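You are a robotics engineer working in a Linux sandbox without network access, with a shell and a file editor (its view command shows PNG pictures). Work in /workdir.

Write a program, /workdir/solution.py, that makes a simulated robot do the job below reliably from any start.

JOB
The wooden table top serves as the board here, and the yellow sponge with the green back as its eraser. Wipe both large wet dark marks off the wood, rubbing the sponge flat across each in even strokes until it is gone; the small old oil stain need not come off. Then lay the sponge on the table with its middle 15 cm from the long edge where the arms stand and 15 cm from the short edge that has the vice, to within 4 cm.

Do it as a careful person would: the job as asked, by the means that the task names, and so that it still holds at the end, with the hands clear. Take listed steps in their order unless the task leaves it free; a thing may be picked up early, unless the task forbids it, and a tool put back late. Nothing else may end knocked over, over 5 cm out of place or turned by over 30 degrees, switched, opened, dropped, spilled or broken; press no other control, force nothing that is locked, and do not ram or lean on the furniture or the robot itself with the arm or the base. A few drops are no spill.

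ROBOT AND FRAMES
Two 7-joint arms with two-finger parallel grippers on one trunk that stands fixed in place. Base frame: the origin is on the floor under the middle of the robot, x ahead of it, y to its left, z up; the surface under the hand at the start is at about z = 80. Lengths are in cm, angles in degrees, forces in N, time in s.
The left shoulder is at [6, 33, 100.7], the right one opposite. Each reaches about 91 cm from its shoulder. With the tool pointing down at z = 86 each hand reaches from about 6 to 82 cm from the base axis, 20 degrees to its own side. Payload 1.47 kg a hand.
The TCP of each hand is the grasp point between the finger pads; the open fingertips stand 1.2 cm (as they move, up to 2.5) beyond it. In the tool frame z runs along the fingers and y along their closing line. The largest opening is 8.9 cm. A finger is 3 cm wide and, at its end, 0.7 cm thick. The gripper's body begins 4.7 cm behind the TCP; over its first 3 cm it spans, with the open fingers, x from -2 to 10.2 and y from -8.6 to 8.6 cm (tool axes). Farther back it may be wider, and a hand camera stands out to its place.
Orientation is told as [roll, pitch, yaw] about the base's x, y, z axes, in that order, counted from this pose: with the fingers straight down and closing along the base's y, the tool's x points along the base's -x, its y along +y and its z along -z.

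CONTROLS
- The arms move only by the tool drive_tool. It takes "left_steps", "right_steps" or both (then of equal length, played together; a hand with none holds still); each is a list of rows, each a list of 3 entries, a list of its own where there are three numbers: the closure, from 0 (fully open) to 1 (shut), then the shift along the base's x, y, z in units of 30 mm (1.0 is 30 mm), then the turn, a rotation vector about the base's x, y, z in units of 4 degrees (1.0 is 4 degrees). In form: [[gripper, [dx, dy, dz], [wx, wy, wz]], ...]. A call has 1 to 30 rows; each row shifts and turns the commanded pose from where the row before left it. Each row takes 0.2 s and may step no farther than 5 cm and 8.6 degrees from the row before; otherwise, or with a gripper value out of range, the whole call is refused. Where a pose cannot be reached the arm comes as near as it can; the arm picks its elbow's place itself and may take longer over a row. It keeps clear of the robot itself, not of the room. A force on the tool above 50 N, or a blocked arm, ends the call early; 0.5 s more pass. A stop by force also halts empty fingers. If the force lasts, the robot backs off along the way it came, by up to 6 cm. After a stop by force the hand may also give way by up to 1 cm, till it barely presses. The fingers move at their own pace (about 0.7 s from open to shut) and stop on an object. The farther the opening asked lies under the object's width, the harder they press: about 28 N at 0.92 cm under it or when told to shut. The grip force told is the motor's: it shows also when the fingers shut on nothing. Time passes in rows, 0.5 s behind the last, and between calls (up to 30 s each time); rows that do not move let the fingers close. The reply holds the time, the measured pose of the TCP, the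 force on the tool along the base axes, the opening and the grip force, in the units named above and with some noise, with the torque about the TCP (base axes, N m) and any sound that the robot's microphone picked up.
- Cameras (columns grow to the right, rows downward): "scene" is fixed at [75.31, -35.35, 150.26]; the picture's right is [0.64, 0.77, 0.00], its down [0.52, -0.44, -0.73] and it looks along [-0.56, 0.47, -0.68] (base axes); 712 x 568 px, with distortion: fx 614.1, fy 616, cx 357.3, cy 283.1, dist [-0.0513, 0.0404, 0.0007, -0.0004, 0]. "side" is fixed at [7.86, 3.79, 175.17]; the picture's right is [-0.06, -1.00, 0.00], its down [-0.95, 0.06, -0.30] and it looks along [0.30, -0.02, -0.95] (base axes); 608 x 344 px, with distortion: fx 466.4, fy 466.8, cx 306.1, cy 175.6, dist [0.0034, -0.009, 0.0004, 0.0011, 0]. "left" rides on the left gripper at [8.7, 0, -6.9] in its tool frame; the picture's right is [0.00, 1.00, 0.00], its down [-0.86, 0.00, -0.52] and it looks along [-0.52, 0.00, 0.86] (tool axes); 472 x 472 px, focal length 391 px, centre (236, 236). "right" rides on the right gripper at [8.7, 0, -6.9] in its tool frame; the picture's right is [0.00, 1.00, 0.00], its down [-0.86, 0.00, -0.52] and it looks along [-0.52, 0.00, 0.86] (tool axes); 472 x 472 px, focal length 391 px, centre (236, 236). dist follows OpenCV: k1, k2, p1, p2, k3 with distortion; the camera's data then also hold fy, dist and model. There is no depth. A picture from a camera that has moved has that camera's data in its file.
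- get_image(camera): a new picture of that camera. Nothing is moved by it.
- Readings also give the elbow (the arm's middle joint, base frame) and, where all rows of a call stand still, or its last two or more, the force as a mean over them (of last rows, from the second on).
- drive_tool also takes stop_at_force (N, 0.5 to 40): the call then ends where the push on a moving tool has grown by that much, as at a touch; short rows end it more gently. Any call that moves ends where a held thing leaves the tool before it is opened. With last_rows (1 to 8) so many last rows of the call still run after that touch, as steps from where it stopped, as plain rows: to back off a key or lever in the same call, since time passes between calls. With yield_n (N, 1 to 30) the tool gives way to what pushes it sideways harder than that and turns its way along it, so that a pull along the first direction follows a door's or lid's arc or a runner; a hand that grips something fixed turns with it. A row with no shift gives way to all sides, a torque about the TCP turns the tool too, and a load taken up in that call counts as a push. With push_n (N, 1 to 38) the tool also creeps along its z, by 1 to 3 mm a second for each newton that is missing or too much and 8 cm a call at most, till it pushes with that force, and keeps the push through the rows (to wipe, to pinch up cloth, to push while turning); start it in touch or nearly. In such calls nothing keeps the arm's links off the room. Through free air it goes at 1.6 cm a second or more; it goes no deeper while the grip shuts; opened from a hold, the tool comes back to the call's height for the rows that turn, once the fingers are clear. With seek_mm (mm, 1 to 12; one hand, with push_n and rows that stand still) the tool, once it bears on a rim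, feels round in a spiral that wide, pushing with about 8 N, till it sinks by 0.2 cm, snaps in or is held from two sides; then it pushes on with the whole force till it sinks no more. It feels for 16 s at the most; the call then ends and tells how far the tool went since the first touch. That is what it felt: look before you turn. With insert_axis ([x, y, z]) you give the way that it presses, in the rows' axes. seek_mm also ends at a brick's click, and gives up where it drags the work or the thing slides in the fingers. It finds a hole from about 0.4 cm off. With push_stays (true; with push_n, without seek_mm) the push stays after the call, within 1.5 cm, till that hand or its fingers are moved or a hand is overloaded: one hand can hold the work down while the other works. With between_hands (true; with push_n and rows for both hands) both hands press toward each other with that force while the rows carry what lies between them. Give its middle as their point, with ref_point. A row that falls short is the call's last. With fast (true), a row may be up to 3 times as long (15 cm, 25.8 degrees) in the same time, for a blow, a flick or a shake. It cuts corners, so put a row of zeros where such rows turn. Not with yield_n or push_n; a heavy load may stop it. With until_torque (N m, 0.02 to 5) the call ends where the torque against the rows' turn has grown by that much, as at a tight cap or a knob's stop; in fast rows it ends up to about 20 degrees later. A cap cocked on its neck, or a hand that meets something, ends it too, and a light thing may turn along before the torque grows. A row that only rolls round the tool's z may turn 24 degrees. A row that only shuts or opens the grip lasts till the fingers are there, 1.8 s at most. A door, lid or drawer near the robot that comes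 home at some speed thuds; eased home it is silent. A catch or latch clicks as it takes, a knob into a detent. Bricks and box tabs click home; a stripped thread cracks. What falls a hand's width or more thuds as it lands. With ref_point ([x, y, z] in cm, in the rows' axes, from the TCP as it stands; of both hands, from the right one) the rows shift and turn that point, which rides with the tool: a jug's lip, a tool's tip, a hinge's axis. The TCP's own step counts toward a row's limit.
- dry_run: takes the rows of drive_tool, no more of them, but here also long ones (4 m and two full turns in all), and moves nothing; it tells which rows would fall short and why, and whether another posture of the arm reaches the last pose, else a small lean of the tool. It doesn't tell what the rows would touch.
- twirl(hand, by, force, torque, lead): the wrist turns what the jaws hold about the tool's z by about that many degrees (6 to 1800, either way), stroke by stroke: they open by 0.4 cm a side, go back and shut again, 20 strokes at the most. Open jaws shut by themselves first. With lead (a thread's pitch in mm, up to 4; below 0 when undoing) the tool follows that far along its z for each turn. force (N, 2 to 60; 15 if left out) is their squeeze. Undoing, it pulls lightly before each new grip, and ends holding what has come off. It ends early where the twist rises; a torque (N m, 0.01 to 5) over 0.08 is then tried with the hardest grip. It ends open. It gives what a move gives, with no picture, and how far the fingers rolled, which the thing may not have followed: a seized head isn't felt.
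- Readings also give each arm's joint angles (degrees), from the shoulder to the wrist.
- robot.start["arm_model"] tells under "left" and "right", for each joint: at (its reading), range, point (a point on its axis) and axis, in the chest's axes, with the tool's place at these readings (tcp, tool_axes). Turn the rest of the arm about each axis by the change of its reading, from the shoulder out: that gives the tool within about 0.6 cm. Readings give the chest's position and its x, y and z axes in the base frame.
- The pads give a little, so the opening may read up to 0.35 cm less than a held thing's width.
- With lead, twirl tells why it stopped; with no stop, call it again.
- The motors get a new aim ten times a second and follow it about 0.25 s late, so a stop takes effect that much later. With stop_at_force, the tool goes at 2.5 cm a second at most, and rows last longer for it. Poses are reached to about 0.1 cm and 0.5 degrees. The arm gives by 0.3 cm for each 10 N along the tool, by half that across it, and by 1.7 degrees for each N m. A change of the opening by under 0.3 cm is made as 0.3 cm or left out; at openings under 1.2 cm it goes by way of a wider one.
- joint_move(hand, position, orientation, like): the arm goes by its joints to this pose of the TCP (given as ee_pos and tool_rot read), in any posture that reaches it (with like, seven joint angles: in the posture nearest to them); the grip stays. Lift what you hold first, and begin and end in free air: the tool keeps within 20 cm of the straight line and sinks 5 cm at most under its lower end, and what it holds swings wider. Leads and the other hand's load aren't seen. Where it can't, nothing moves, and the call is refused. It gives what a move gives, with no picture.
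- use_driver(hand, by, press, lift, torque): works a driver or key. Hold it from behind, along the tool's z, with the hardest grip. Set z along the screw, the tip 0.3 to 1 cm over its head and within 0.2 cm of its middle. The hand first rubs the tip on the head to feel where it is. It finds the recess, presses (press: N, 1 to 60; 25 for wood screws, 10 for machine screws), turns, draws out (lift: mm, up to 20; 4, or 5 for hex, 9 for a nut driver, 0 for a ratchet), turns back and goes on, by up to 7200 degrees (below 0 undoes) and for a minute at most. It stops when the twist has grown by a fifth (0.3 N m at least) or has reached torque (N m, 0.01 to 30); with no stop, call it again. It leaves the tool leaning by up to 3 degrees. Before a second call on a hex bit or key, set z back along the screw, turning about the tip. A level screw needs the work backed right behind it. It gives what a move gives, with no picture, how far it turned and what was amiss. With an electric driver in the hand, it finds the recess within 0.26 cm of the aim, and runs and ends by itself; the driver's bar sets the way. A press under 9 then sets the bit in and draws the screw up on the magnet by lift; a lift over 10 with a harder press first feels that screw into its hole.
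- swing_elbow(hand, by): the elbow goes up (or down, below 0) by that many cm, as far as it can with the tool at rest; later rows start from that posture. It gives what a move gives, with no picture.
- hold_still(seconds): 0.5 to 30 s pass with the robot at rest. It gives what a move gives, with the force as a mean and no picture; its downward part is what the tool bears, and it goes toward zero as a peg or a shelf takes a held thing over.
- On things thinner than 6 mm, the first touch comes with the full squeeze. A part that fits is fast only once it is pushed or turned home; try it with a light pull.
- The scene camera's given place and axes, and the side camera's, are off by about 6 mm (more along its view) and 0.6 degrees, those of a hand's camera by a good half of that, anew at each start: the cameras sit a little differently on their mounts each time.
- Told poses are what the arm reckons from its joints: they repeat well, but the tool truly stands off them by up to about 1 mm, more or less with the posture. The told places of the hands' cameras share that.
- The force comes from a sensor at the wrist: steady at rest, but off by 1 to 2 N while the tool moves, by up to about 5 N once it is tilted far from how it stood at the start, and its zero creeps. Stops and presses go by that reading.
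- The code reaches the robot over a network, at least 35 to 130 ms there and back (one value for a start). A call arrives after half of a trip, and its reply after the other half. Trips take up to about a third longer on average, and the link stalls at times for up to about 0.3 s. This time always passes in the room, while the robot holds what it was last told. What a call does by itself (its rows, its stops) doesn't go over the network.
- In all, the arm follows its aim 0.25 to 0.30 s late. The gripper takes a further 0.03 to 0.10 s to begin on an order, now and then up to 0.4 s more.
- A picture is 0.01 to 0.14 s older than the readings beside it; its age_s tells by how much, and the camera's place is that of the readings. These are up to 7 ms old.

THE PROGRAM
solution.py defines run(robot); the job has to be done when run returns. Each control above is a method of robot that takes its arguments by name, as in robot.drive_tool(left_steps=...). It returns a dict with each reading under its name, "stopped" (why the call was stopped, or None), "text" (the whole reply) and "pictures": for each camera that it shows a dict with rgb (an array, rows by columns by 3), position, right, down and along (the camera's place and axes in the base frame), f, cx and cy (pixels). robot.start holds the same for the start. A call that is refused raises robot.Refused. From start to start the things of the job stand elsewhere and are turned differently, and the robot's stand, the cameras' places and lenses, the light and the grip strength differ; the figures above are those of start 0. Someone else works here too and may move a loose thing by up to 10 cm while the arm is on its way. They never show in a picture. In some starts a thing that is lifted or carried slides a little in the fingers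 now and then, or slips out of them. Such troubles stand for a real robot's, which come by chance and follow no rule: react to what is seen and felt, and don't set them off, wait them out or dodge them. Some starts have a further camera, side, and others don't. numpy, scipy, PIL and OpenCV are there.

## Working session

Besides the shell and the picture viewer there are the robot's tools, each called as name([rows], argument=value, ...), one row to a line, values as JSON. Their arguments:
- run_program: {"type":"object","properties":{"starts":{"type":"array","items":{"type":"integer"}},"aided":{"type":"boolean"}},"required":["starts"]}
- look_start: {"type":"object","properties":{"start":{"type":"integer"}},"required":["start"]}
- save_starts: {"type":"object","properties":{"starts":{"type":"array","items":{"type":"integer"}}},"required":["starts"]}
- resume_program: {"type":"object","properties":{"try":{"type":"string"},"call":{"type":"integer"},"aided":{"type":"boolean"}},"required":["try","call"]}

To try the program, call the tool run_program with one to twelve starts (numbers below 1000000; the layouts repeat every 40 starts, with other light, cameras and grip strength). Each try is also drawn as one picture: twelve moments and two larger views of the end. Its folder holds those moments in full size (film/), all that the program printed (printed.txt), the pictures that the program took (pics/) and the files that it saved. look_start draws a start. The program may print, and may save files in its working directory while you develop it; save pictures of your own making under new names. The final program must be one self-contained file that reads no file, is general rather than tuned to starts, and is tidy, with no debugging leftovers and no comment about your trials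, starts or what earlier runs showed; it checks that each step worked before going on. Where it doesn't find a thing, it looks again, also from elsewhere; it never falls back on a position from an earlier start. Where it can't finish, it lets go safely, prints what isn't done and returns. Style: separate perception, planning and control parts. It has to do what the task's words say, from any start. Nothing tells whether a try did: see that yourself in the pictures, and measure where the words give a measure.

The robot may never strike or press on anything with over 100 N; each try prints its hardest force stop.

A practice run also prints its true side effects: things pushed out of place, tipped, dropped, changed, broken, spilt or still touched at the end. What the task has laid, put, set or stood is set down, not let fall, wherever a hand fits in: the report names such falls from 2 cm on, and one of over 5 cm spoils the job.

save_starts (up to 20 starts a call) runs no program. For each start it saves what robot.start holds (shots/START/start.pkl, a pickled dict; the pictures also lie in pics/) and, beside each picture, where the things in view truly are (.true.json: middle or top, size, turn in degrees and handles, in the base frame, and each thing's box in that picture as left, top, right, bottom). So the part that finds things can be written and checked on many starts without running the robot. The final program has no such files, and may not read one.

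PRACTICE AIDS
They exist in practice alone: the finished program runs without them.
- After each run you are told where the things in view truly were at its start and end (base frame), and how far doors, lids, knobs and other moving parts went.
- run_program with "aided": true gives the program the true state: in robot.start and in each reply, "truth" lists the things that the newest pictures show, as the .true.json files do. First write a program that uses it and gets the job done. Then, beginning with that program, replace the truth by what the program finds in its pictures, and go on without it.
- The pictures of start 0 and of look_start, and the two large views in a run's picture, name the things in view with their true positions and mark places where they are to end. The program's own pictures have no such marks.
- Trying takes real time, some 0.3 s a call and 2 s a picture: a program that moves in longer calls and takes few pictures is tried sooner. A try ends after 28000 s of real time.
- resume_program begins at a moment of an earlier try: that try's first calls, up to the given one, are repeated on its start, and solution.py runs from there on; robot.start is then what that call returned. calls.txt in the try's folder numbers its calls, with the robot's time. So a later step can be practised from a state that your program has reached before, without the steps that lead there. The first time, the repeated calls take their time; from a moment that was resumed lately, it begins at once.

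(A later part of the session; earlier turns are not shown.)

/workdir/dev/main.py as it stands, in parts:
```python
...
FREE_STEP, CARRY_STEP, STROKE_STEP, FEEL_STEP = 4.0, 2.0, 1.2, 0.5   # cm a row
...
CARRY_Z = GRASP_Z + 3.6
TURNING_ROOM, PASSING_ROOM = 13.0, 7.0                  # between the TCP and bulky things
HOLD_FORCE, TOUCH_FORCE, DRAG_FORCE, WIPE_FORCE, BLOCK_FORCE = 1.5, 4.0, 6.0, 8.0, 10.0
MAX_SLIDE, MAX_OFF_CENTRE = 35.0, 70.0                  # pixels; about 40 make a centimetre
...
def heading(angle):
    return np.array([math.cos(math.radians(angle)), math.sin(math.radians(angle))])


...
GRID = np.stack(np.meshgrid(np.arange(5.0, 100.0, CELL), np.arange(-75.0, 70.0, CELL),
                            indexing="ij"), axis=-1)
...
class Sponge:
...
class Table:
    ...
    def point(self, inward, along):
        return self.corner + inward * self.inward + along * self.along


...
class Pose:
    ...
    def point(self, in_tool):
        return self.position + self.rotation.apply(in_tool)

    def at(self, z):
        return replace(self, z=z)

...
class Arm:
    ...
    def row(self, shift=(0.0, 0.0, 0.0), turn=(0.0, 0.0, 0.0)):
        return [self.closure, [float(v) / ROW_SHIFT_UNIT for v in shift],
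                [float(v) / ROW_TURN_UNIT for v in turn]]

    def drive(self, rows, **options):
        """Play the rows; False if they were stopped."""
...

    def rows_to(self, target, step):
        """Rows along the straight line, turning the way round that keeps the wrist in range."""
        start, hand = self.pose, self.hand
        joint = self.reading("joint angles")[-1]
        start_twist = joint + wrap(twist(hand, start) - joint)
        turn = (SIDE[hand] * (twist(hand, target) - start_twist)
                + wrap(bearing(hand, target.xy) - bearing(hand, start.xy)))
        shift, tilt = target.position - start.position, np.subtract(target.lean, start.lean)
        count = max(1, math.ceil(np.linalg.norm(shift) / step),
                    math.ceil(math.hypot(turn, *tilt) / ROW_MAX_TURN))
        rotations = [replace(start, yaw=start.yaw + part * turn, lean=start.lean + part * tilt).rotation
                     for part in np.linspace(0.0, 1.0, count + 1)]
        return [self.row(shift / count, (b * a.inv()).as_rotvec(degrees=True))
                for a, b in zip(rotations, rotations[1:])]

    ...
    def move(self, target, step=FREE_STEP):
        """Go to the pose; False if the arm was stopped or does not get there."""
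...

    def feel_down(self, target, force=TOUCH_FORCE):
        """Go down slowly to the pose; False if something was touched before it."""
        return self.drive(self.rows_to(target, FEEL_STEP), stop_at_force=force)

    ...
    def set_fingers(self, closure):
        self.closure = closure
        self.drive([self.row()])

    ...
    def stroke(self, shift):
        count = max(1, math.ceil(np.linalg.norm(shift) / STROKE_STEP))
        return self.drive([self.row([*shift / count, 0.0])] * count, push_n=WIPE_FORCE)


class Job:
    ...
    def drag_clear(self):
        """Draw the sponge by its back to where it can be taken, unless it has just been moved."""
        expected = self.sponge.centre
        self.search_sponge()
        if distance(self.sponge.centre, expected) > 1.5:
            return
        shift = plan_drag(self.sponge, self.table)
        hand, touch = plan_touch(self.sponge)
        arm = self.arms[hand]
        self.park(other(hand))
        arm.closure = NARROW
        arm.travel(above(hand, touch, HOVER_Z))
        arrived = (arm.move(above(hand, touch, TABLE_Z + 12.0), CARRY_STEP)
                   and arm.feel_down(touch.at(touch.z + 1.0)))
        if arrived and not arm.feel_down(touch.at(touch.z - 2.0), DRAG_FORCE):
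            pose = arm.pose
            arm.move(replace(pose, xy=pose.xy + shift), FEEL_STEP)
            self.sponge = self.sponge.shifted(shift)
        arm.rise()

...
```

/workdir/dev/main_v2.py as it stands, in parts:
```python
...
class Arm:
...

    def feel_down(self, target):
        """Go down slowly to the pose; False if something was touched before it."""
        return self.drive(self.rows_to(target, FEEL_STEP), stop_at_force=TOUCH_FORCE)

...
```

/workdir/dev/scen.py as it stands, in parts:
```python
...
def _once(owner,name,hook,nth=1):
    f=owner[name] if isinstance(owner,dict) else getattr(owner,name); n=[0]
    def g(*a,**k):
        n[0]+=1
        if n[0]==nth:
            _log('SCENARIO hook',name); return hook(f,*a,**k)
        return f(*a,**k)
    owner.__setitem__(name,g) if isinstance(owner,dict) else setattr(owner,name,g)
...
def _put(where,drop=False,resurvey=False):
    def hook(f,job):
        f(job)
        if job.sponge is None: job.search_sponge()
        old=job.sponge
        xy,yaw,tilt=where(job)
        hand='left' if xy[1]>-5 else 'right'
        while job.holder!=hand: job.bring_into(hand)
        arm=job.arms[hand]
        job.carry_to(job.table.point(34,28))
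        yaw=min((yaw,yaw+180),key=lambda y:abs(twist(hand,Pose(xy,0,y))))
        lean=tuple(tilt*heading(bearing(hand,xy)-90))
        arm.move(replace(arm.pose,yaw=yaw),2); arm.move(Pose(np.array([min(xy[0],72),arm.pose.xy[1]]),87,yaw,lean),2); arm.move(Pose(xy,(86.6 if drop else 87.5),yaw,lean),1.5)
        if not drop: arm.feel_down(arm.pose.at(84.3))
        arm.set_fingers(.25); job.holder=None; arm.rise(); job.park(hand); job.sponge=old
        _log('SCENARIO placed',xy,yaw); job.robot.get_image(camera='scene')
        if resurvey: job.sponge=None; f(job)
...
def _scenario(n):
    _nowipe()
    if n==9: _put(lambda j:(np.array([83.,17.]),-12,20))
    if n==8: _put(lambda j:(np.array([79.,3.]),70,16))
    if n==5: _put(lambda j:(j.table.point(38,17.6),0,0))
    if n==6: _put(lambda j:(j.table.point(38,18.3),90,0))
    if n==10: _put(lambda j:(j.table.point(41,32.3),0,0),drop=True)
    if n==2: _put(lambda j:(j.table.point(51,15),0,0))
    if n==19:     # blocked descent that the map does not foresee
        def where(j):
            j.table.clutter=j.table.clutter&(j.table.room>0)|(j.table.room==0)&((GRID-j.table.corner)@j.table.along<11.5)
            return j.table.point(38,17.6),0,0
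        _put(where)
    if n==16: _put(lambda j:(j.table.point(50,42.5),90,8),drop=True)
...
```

View /workdir/dev/s.png

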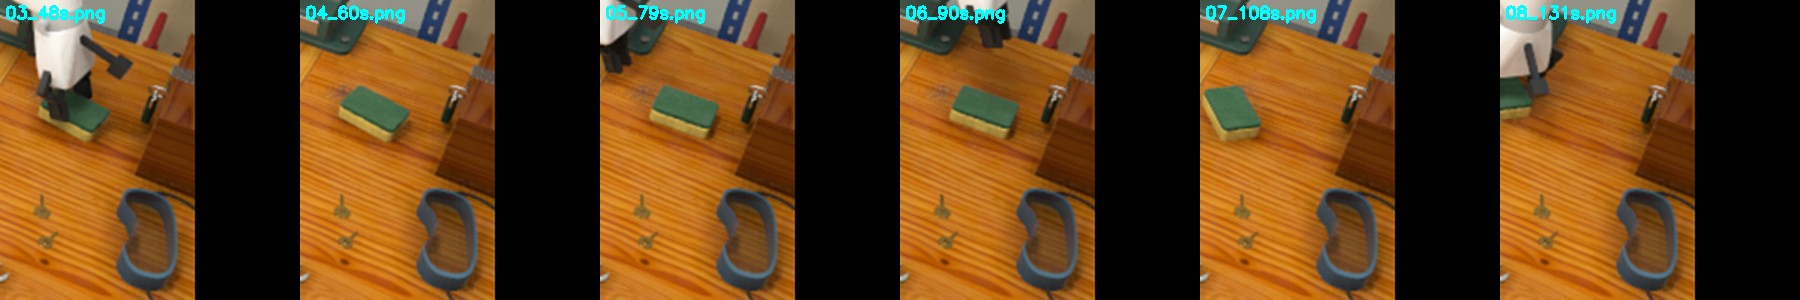

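```bash
cd /workdir/dev && python - <<'EOF'
s=open('main.py').read()
def rep(a,b,n=1):
    global s
    assert s.count(a)==n,(s.count(a),a)
    s=s.replace(a,b)
rep('''        if arrived and not arm.feel_down(touch.at(touch.z - 2.0), DRAG_FORCE):
            pose = arm.pose
            arm.move(replace(pose, xy=pose.xy + shift), FEEL_STEP)
''','''        if arrived and not arm.feel_down(touch.at(touch.z - 1.5)):
            arm.drive(arm.rows_by([0.0, 0.0, -DRAG_DENT], FEEL_STEP) + arm.rows_by([*shift, 0.0], FEEL_STEP))
''')
rep('''    def feel_down(self, target, force=TOUCH_FORCE):''','''    def feel_down(self, target):''')
rep("stop_at_force=force)","stop_at_force=TOUCH_FORCE)")
rep("HOLD_FORCE, TOUCH_FORCE, DRAG_FORCE, WIPE_FORCE, BLOCK_FORCE = 1.5, 4.0, 6.0, 8.0, 10.0","HOLD_FORCE, TOUCH_FORCE, WIPE_FORCE, BLOCK_FORCE = 1.5, 4.0, 8.0, 10.0")
rep("TURNING_ROOM, PASSING_ROOM =","DRAG_DENT = 0.8                                         # of the fingertips in the sponge's back\nTURNING_ROOM, PASSING_ROOM =")
rep('''        count = max(1, math.ceil(np.linalg.norm(shift) / STROKE_STEP))
        return self.drive([self.row([*shift / count, 0.0])] * count, push_n=WIPE_FORCE)
''','''        return self.drive(self.rows_by([*shift, 0.0], STROKE_STEP), push_n=WIPE_FORCE)
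''')
rep('''    def rows_to(self, target, step):
''','''    def rows_by(self, shift, step):
        count = max(1, math.ceil(np.linalg.norm(shift) / step))
        return [self.row(np.divide(shift, count))] * count

    def rows_to(self, target, step):
''')
open('main.py','w').write(s)
c=open('scen.py').read()
c=c.replace("arm.set_fingers(.25)","arm.set_fingers(.14)")
c=c.replace("    if n==2: _put(lambda j:(j.table.point(51,15),0,0))\n",'''    if n==14:     # moved at the last moment, along its length
        def h(f,job,hand):
            job.sponge=Sponge(job.sponge.centre+2.5*heading(job.sponge.yaw),job.sponge.yaw); s=job.sponge
            G=globals(); a,b=G['find_sponge'],G['still_in_place']; G['find_sponge']=lambda p:s; G['still_in_place']=lambda p,q:True
            try: f(job,hand)
            finally: G['find_sponge'],G['still_in_place']=a,b
        _once(Job,'pick_up',h)
    if n==17:     # moved at the last moment, across
        def h(f,job,hand):
            job.sponge=Sponge(job.sponge.centre+2.2*heading(job.sponge.yaw+90),job.sponge.yaw); s=job.sponge
            G=globals(); a,b=G['find_sponge'],G['still_in_place']; n=[0]
            def fs(p,*k,**kk):
                n[0]+=1; return s if n[0]==1 else a(p,*k,**kk)
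            G['find_sponge']=fs; G['still_in_place']=lambda p,q:True
            try: f(job,hand)
            finally: G['find_sponge'],G['still_in_place']=a,b
        _once(Job,'pick_up',h)
''')
c=c.replace("            j.table.clutter=j.table.clutter&(j.table.room>0)|(j.table.room==0)&((GRID-j.table.corner)@j.table.along<11.5)\n","            globals()['KNUCKLE_SPAN']=8.0\n")
open('scen.py','w').write(c)
EOF
cat main.py wrap.py scen.py > ../solution.py; python -c "import main"
```

```text
(no output)
```

run_program(starts=[9,8,5,6,10,19,14,17], aided=true)

```text
start 9: the program ran to its end; ended at 141 s after 89 calls; force stops 0; side effects: sponge was laid on the spill, not wiped over it; picture: runs/009_start9/film.png
truly, at the start (base frame, cm): sponge middle [74.4, 20.0, 81.6]; wooden table top top [72.5, -35.0, 80.0], turned -90.0 degrees; vice jaw middle [67.0, 42.0, 87.0], slid to -0.0 (shut 0.0, open 8.0); twenty-two millimetre spanner middle [58.8, -23.9, 80.4], turned -88.0 degrees; blue padlock shackle middle [68.2, 2.9, 80.9], slid to 0.01 (shut 0.0, open 0.9); blue padlock middle [71.2, 4.2, 80.9], turned -65.0 degrees; vice screw bar middle [67.0, 49.5, 84.6], turned to -0.0 degrees (shut 0.0, open 200.0); blue padlock key middle [73.1, 5.0, 80.9], turned -65.0 degrees; small padlock shackle middle [74.6, -33.2, 84.4], slid to 0.01 (shut 0.0, open 0.8); small padlock middle [74.6, -33.2, 81.6], turned 145.0 degrees
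truly, at the end (base frame, cm): sponge middle [78.6, 17.9, 84.7]; wooden table top top [72.5, -35.0, 80.0], turned -90.0 degrees; twenty-four millimetre spanner middle [59.6, -51.5, 80.5], turned 91.0 degrees
truly, parts that move: vice jaw slides from 0 (shut) to 80 (open) mm: -0 at the start, -0 to -0 on the way, -0 at the end; blue padlock shackle slides from 0 (shut) to 9 (open) mm: 0.1 at the start, 0.1 to 0.1 on the way, 0.1 at the end; vice screw bar turns from 0 (shut) to 200 (open) degrees: -0 at the start, -0 to -0 on the way, -0 at the end; small padlock shackle slides from 0 (shut) to 8 (open) mm: 0.1 at the start, 0.1 to 0.1 on the way, 0.1 at the end; hasp turns from 0 (shut) to 175 (open) degrees: 0 at the start, 0 to 0 on the way, 0 at the end; green padlock shackle slides from 0 (shut) to 8 (open) mm: 0.1 at the start, 0.1 to 0.1 on the way, 0.1 at the end; wooden box lid turns from 0 (shut) to 105 (open) degrees: -0 at the start, -0 to -0 on the way, -0 at the end; blue padlock cylinder turns from 0 (shut) to 75 (open) degrees: -0 at the start, -0 to -0 on the way, -0 at the end
Stopped: the sponge was not found lying with its green back up
Not done: 2 of the wet marks not seen to be gone; the sponge is not laid on its place

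start 8: the program ran to its end; ended at 193 s after 100 calls; force stops 0; side effects: sponge was laid on the spill, not wiped over it; picture: runs/009_start8/film.png
truly, at the start (base frame, cm): sponge middle [71.4, 9.9, 81.6]; wooden table top top [72.5, -45.0, 80.0], turned -90.0 degrees; vice jaw middle [67.0, 32.0, 87.0], slid to -0.0 (shut 0.0, open 8.0); vice screw bar middle [67.0, 39.5, 84.6], turned to -0.0 degrees (shut 0.0, open 200.0); twenty-two millimetre spanner middle [58.8, -33.9, 80.4], turned -88.0 degrees
truly, at the end (base frame, cm): sponge middle [71.8, 7.3, 83.3]; wooden table top top [72.5, -45.0, 80.0], turned -90.0 degrees; twenty-four millimetre spanner middle [59.6, -61.5, 80.5], turned 91.0 degrees
truly, parts that move: vice jaw slides from 0 (shut) to 80 (open) mm: -0 at the start, -0 to -0 on the way, -0 at the end; vice screw bar turns from 0 (shut) to 200 (open) degrees: -0 at the start, -0 to -0 on the way, -0 at the end; blue padlock shackle slides from 0 (shut) to 9 (open) mm: 0.1 at the start, 0.1 to 0.1 on the way, 0.1 at the end; small padlock shackle slides from 0 (shut) to 8 (open) mm: 0.1 at the start, 0.1 to 0.1 on the way, 0.1 at the end; wooden box lid turns from 0 (shut) to 105 (open) degrees: -0 at the start, -0 to -0 on the way, -0 at the end; hasp turns from 0 (shut) to 175 (open) degrees: 0 at the start, 0 to 0 on the way, 0 at the end; green padlock shackle slides from 0 (shut) to 8 (open) mm: 0.1 at the start, 0.1 to 0.1 on the way, 0.1 at the end; big padlock shackle slides from 0 (shut) to 11 (open) mm: 0.1 at the start, 0.1 to 0.1 on the way, 0.1 at the end
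Stopped: the sponge was not found lying with its green back up
Not done: 2 of the wet marks not seen to be gone; the sponge is not laid on its place

start 5: the program ran to its end; ended at 127 s after 86 calls; force stops 0; side effects: sponge is still touched; sponge was laid on the spill, not wiped over it; picture: runs/009_start5/film.png
truly, at the start (base frame, cm): sponge middle [70.5, 17.6, 81.6]; wooden table top top [72.5, -40.0, 80.0], turned -90.0 degrees; vice jaw middle [67.0, 37.0, 87.0], slid to -0.0 (shut 0.0, open 8.0); twenty-two millimetre spanner middle [58.8, -28.9, 80.4], turned -88.0 degrees; vice screw bar middle [67.0, 44.5, 84.6], turned to -0.0 degrees (shut 0.0, open 200.0); blue padlock shackle middle [68.2, -2.1, 80.9], slid to 0.01 (shut 0.0, open 0.9); blue padlock middle [71.2, -0.8, 80.9], turned -65.0 degrees
truly, at the end (base frame, cm): sponge middle [25.2, 58.7, 104.6]; wooden table top top [72.5, -40.0, 80.0], turned -90.0 degrees; twenty-four millimetre spanner middle [59.6, -56.5, 80.5], turned 91.0 degrees
truly, parts that move: vice jaw slides from 0 (shut) to 80 (open) mm: -0 at the start, -0 to -0 on the way, 0 at the end; vice screw bar turns from 0 (shut) to 200 (open) degrees: -0 at the start, -0 to -0 on the way, 0 at the end; blue padlock shackle slides from 0 (shut) to 9 (open) mm: 0.1 at the start, 0.1 to 0.1 on the way, 0.1 at the end; small padlock shackle slides from 0 (shut) to 8 (open) mm: 0.1 at the start, 0.1 to 0.1 on the way, 0.1 at the end; hasp turns from 0 (shut) to 175 (open) degrees: 0 at the start, 0 to 0 on the way, 0 at the end; green padlock shackle slides from 0 (shut) to 8 (open) mm: 0.1 at the start, 0.1 to 0.1 on the way, 0.1 at the end; wooden box lid turns from 0 (shut)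 to 105 (open) degrees: -0 at the start, -0 to -0 on the way, -0 at the end; big padlock shackle slides from 0 (shut) to 11 (open) mm: 0.1 at the start, 0.1 to 0.1 on the way, 0.1 at the end
Stopped: the sponge was not found lying with its green back up
Not done: 2 of the wet marks not seen to be gone; the sponge is not laid on its place

start 6: the program ran to its end; ended at 111 s after 56 calls; force stops 0; side effects: sponge was laid on the spill, not wiped over it; picture: runs/009_start6/film.png
truly, at the start (base frame, cm): sponge middle [60.9, 8.6, 81.6]; wooden table top top [62.5, -45.0, 80.0], turned -90.0 degrees; vice jaw middle [57.0, 32.0, 87.0], slid to -0.0 (shut 0.0, open 8.0); vice screw bar middle [57.0, 39.5, 84.6], turned to -0.0 degrees (shut 0.0, open 200.0); twenty-two millimetre spanner middle [48.8, -33.9, 80.4], turned -88.0 degrees; blue padlock shackle middle [58.2, -7.1, 80.9], slid to 0.01 (shut 0.0, open 0.9); blue padlock middle [61.2, -5.8, 80.9], turned -65.0 degrees; blue padlock key middle [63.1, -5.0, 80.9], turned -65.0 degrees; small padlock shackle middle [64.6, -43.2, 84.4], slid to 0.01 (shut 0.0, open 0.8); small padlock middle [64.6, -43.2, 81.6], turned 145.0 degrees; seventeen millimetre spanner middle [72.1, -34.3, 80.3], turned -109.0 degrees; big padlock key middle [76.0, -13.1, 80.1], turned 20.0 degrees
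truly, at the end (base frame, cm): sponge middle [34.1, 18.2, 81.6]; wooden table top top [62.5, -45.0, 80.0], turned -90.0 degrees; twenty-four millimetre spanner middle [49.6, -61.5, 80.5], turned 91.0 degrees; twenty-two millimetre spanner middle [48.8, -33.9, 80.4], turned -88.0 degrees; vice screw bar middle [57.0, 39.5, 84.6], turned to -0.0 degrees (shut 0.0, open 200.0)
truly, parts that move: vice jaw slides from 0 (shut) to 80 (open) mm: -0 at the start, -0 to -0 on the way, -0 at the end; vice screw bar turns from 0 (shut) to 200 (open) degrees: -0 at the start, -0 to -0 on the way, -0 at the end; blue padlock shackle slides from 0 (shut) to 9 (open) mm: 0.1 at the start, 0.1 to 0.1 on the way, 0.1 at the end; small padlock shackle slides from 0 (shut) to 8 (open) mm: 0.1 at the start, 0.1 to 0.1 on the way, 0.1 at the end; hasp turns from 0 (shut) to 175 (open) degrees: 0 at the start, 0 to 0 on the way, 0 at the end; green padlock shackle slides from 0 (shut) to 8 (open) mm: 0.1 at the start, 0.1 to 0.1 on the way, 0.1 at the end; wooden box lid turns from 0 (shut) to 105 (open) degrees: -0 at the start, -0 to -0 on the way, -0 at the end; blue padlock cylinder turns from 0 (shut) to 75 (open) degrees: -0 at the start, -0 to -0 on the way, -0 at the end
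Done: both marks are wiped off and the sponge lies on its place.

start 10: the program ran to its end; ended at 136 s after 75 calls; force stops 0; side effects: none; picture: runs/009_start10/film.png
truly, at the start (base frame, cm): sponge middle [65.8, 8.5, 81.6]; twenty-two millimetre spanner middle [53.8, -28.9, 80.4], turned -88.0 degrees; blue padlock shackle middle [63.2, -2.1, 80.9], slid to 0.01 (shut 0.0, open 0.9); blue padlock middle [66.2, -0.8, 80.9], turned -65.0 degrees; vice jaw middle [62.0, 37.0, 87.0], slid to -0.0 (shut 0.0, open 8.0); blue padlock key middle [68.1, 0.0, 80.9], turned -65.0 degrees; vice screw bar middle [62.0, 44.5, 84.6], turned to -0.0 degrees (shut 0.0, open 200.0); small padlock shackle middle [69.6, -38.2, 84.4], slid to 0.01 (shut 0.0, open 0.8); small padlock middle [69.6, -38.2, 81.6], turned 145.0 degrees; seventeen millimetre spanner middle [77.1, -29.3, 80.3], turned -109.0 degrees; big padlock key middle [81.0, -8.1, 80.1], turned 20.0 degrees
truly, at the end (base frame, cm): sponge middle [39.6, 23.1, 81.6]; twenty-four millimetre spanner middle [54.6, -56.5, 80.5], turned 91.0 degrees; large lock nut middle [57.0, -75.5, 81.3], turned -90.0 degrees; vice screw bar middle [62.0, 44.5, 84.6], turned to -0.0 degrees (shut 0.0, open 200.0)
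truly, parts that move: blue padlock shackle slides from 0 (shut) to 9 (open) mm: 0.1 at the start, 0.1 to 0.1 on the way, 0.1 at the end; vice jaw slides from 0 (shut) to 80 (open) mm: -0 at the start, -0 to -0 on the way, -0 at the end; vice screw bar turns from 0 (shut) to 200 (open) degrees: -0 at the start, -0 to -0 on the way, -0 at the end; small padlock shackle slides from 0 (shut) to 8 (open) mm: 0.1 at the start, 0.1 to 0.1 on the way, 0.1 at the end; hasp turns from 0 (shut) to 175 (open) degrees: 0 at the start, 0 to 0 on the way, 0 at the end; green padlock shackle slides from 0 (shut) to 8 (open) mm: 0.1 at the start, 0.1 to 0.1 on the way, 0.1 at the end; wooden box lid turns from 0 (shut) to 105 (open) degrees: -0 at the start, -0 to -0 on the way, -0 at the end; blue padlock cylinder turns from 0 (shut) to 75 (open) degrees: -0 at the start, -0 to -0 on the way, -0 at the end
Done: both marks are wiped off and the sponge lies on its place.

start 19: the program ran to its end; ended at 148 s after 82 calls; force stops 0; side effects: sponge was laid on the spill, not wiped over it; picture: runs/009_start19/film.png
truly, at the start (base frame, cm): sponge middle [58.5, 10.6, 81.6]; wooden table top top [62.5, -40.0, 80.0], turned -90.0 degrees; twenty-two millimetre spanner middle [48.8, -28.9, 80.4], turned -88.0 degrees; vice jaw middle [57.0, 37.0, 87.0], slid to -0.0 (shut 0.0, open 8.0); blue padlock shackle middle [58.2, -2.1, 80.9], slid to 0.01 (shut 0.0, open 0.9); blue padlock middle [61.2, -0.8, 80.9], turned -65.0 degrees; vice screw bar middle [57.0, 44.5, 84.6], turned to -0.0 degrees (shut 0.0, open 200.0); blue padlock key middle [63.1, 0.0, 80.9], turned -65.0 degrees; small padlock shackle middle [64.6, -38.2, 84.4], slid to 0.01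 (shut 0.0, open 0.8); small padlock middle [64.6, -38.2, 81.6], turned 145.0 degrees; seventeen millimetre spanner middle [72.1, -29.3, 80.3], turned -109.0 degrees; big padlock key middle [76.0, -8.1, 80.1], turned 20.0 degrees; small padlock key middle [78.9, -13.2, 80.1], turned -20.0 degrees
truly, at the end (base frame, cm): sponge middle [34.8, 23.1, 81.6]; wooden table top top [62.5, -40.0, 80.0], turned -90.0 degrees; twenty-four millimetre spanner middle [49.6, -56.5, 80.5], turned 91.0 degrees; large lock nut middle [52.0, -75.5, 81.3], turned -90.0 degrees; vice jaw middle [57.0, 37.0, 87.0], slid to 0.0 (shut 0.0, open 8.0)
truly, parts that move: vice jaw slides from 0 (shut) to 80 (open) mm: -0 at the start, -0 to -0 on the way, 0 at the end; blue padlock shackle slides from 0 (shut) to 9 (open) mm: 0.1 at the start, 0.1 to 0.1 on the way, 0.1 at the end; vice screw bar turns from 0 (shut) to 200 (open) degrees: -0 at the start, -0 to -0 on the way, -0 at the end; small padlock shackle slides from 0 (shut) to 8 (open) mm: 0.1 at the start, 0.1 to 0.1 on the way, 0.1 at the end; hasp turns from 0 (shut) to 175 (open) degrees: 0 at the start, 0 to 0 on the way, 0 at the end; green padlock shackle slides from 0 (shut) to 8 (open) mm: 0.1 at the start, 0.1 to 0.1 on the way, 0.1 at the end; wooden box lid turns from 0 (shut) to 105 (open) degrees: -0 at the start, -0 to -0 on the way, -0 at the end; blue padlock cylinder turns from 0 (shut) to 75 (open) degrees: -0 at the start, -0 to -0 on the way, -0 at the end
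Done: both marks are wiped off and the sponge lies on its place.

start 14: the program ran to its end; ended at 79 s after 45 calls; force stops 0; side effects: sponge was laid on the spill, not wiped over it; picture: runs/009_start14/film.png
truly, at the start (base frame, cm): sponge middle [52.5, -11.7, 81.6]; twenty-two millimetre spanner middle [53.8, -28.9, 80.4], turned -88.0 degrees; vice jaw middle [62.0, 37.0, 87.0], slid to -0.0 (shut 0.0, open 8.0); blue padlock shackle middle [63.2, -2.1, 80.9], slid to 0.01 (shut 0.0, open 0.9); blue padlock middle [66.2, -0.8, 80.9], turned -65.0 degrees; vice screw bar middle [62.0, 44.5, 84.6], turned to -0.0 degrees (shut 0.0, open 200.0); blue padlock key middle [68.1, 0.0, 80.9], turned -65.0 degrees; seventeen millimetre spanner middle [77.1, -29.3, 80.3], turned -109.0 degrees
truly, at the end (base frame, cm): sponge middle [38.2, 23.3, 81.6]; twenty-four millimetre spanner middle [54.6, -56.5, 80.5], turned 91.0 degrees; vice screw bar middle [62.0, 44.5, 84.6], turned to -0.0 degrees (shut 0.0, open 200.0)
truly, parts that move: vice jaw slides from 0 (shut) to 80 (open) mm: -0 at the start, -0 to -0 on the way, -0 at the end; blue padlock shackle slides from 0 (shut) to 9 (open) mm: 0.1 at the start, 0.1 to 0.1 on the way, 0.1 at the end; vice screw bar turns from 0 (shut) to 200 (open) degrees: -0 at the start, -0 to -0 on the way, -0 at the end; hasp turns from 0 (shut) to 175 (open) degrees: 0 at the start, 0 to 0 on the way, 0 at the end; green padlock shackle slides from 0 (shut) to 8 (open) mm: 0.1 at the start, 0.1 to 0.1 on the way, 0.1 at the end; wooden box lid turns from 0 (shut) to 105 (open) degrees: -0 at the start, -0 to -0 on the way, -0 at the end
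Done: both marks are wiped off and the sponge lies on its place.

start 17: the program ran to its end; ended at 117 s after 59 calls; force stops 0; side effects: none; picture: runs/009_start17/film.png
truly, at the start (base frame, cm): sponge middle [57.2, -2.2, 81.6]; wooden table top top [67.5, -40.0, 80.0], turned -90.0 degrees; twenty-two millimetre spanner middle [53.8, -28.9, 80.4], turned -88.0 degrees; blue padlock shackle middle [63.2, -2.1, 80.9], slid to 0.01 (shut 0.0, open 0.9); vice jaw middle [62.0, 37.0, 87.0], slid to -0.0 (shut 0.0, open 8.0); blue padlock middle [66.2, -0.8, 80.9], turned -65.0 degrees; blue padlock key middle [68.1, 0.0, 80.9], turned -65.0 degrees; seventeen millimetre spanner middle [77.1, -29.3, 80.3], turned -109.0 degrees; big padlock key middle [81.0, -8.1, 80.1], turned 20.0 degrees
truly, at the end (base frame, cm): sponge middle [39.3, 23.3, 81.6]; wooden table top top [67.5, -40.0, 80.0], turned -90.0 degrees; twenty-four millimetre spanner middle [54.6, -56.5, 80.5], turned 91.0 degrees
truly, parts that move: blue padlock shackle slides from 0 (shut) to 9 (open) mm: 0.1 at the start, 0.1 to 0.1 on the way, 0.1 at the end; vice jaw slides from 0 (shut) to 80 (open) mm: -0 at the start, -0 to -0 on the way, -0 at the end; vice screw bar turns from 0 (shut) to 200 (open) degrees: -0 at the start, -0 to -0 on the way, -0 at the end; small padlock shackle slides from 0 (shut) to 8 (open) mm: 0.1 at the start, 0.1 to 0.1 on the way, 0.1 at the end
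Done: both marks are wiped off and the sponge lies on its place.
```

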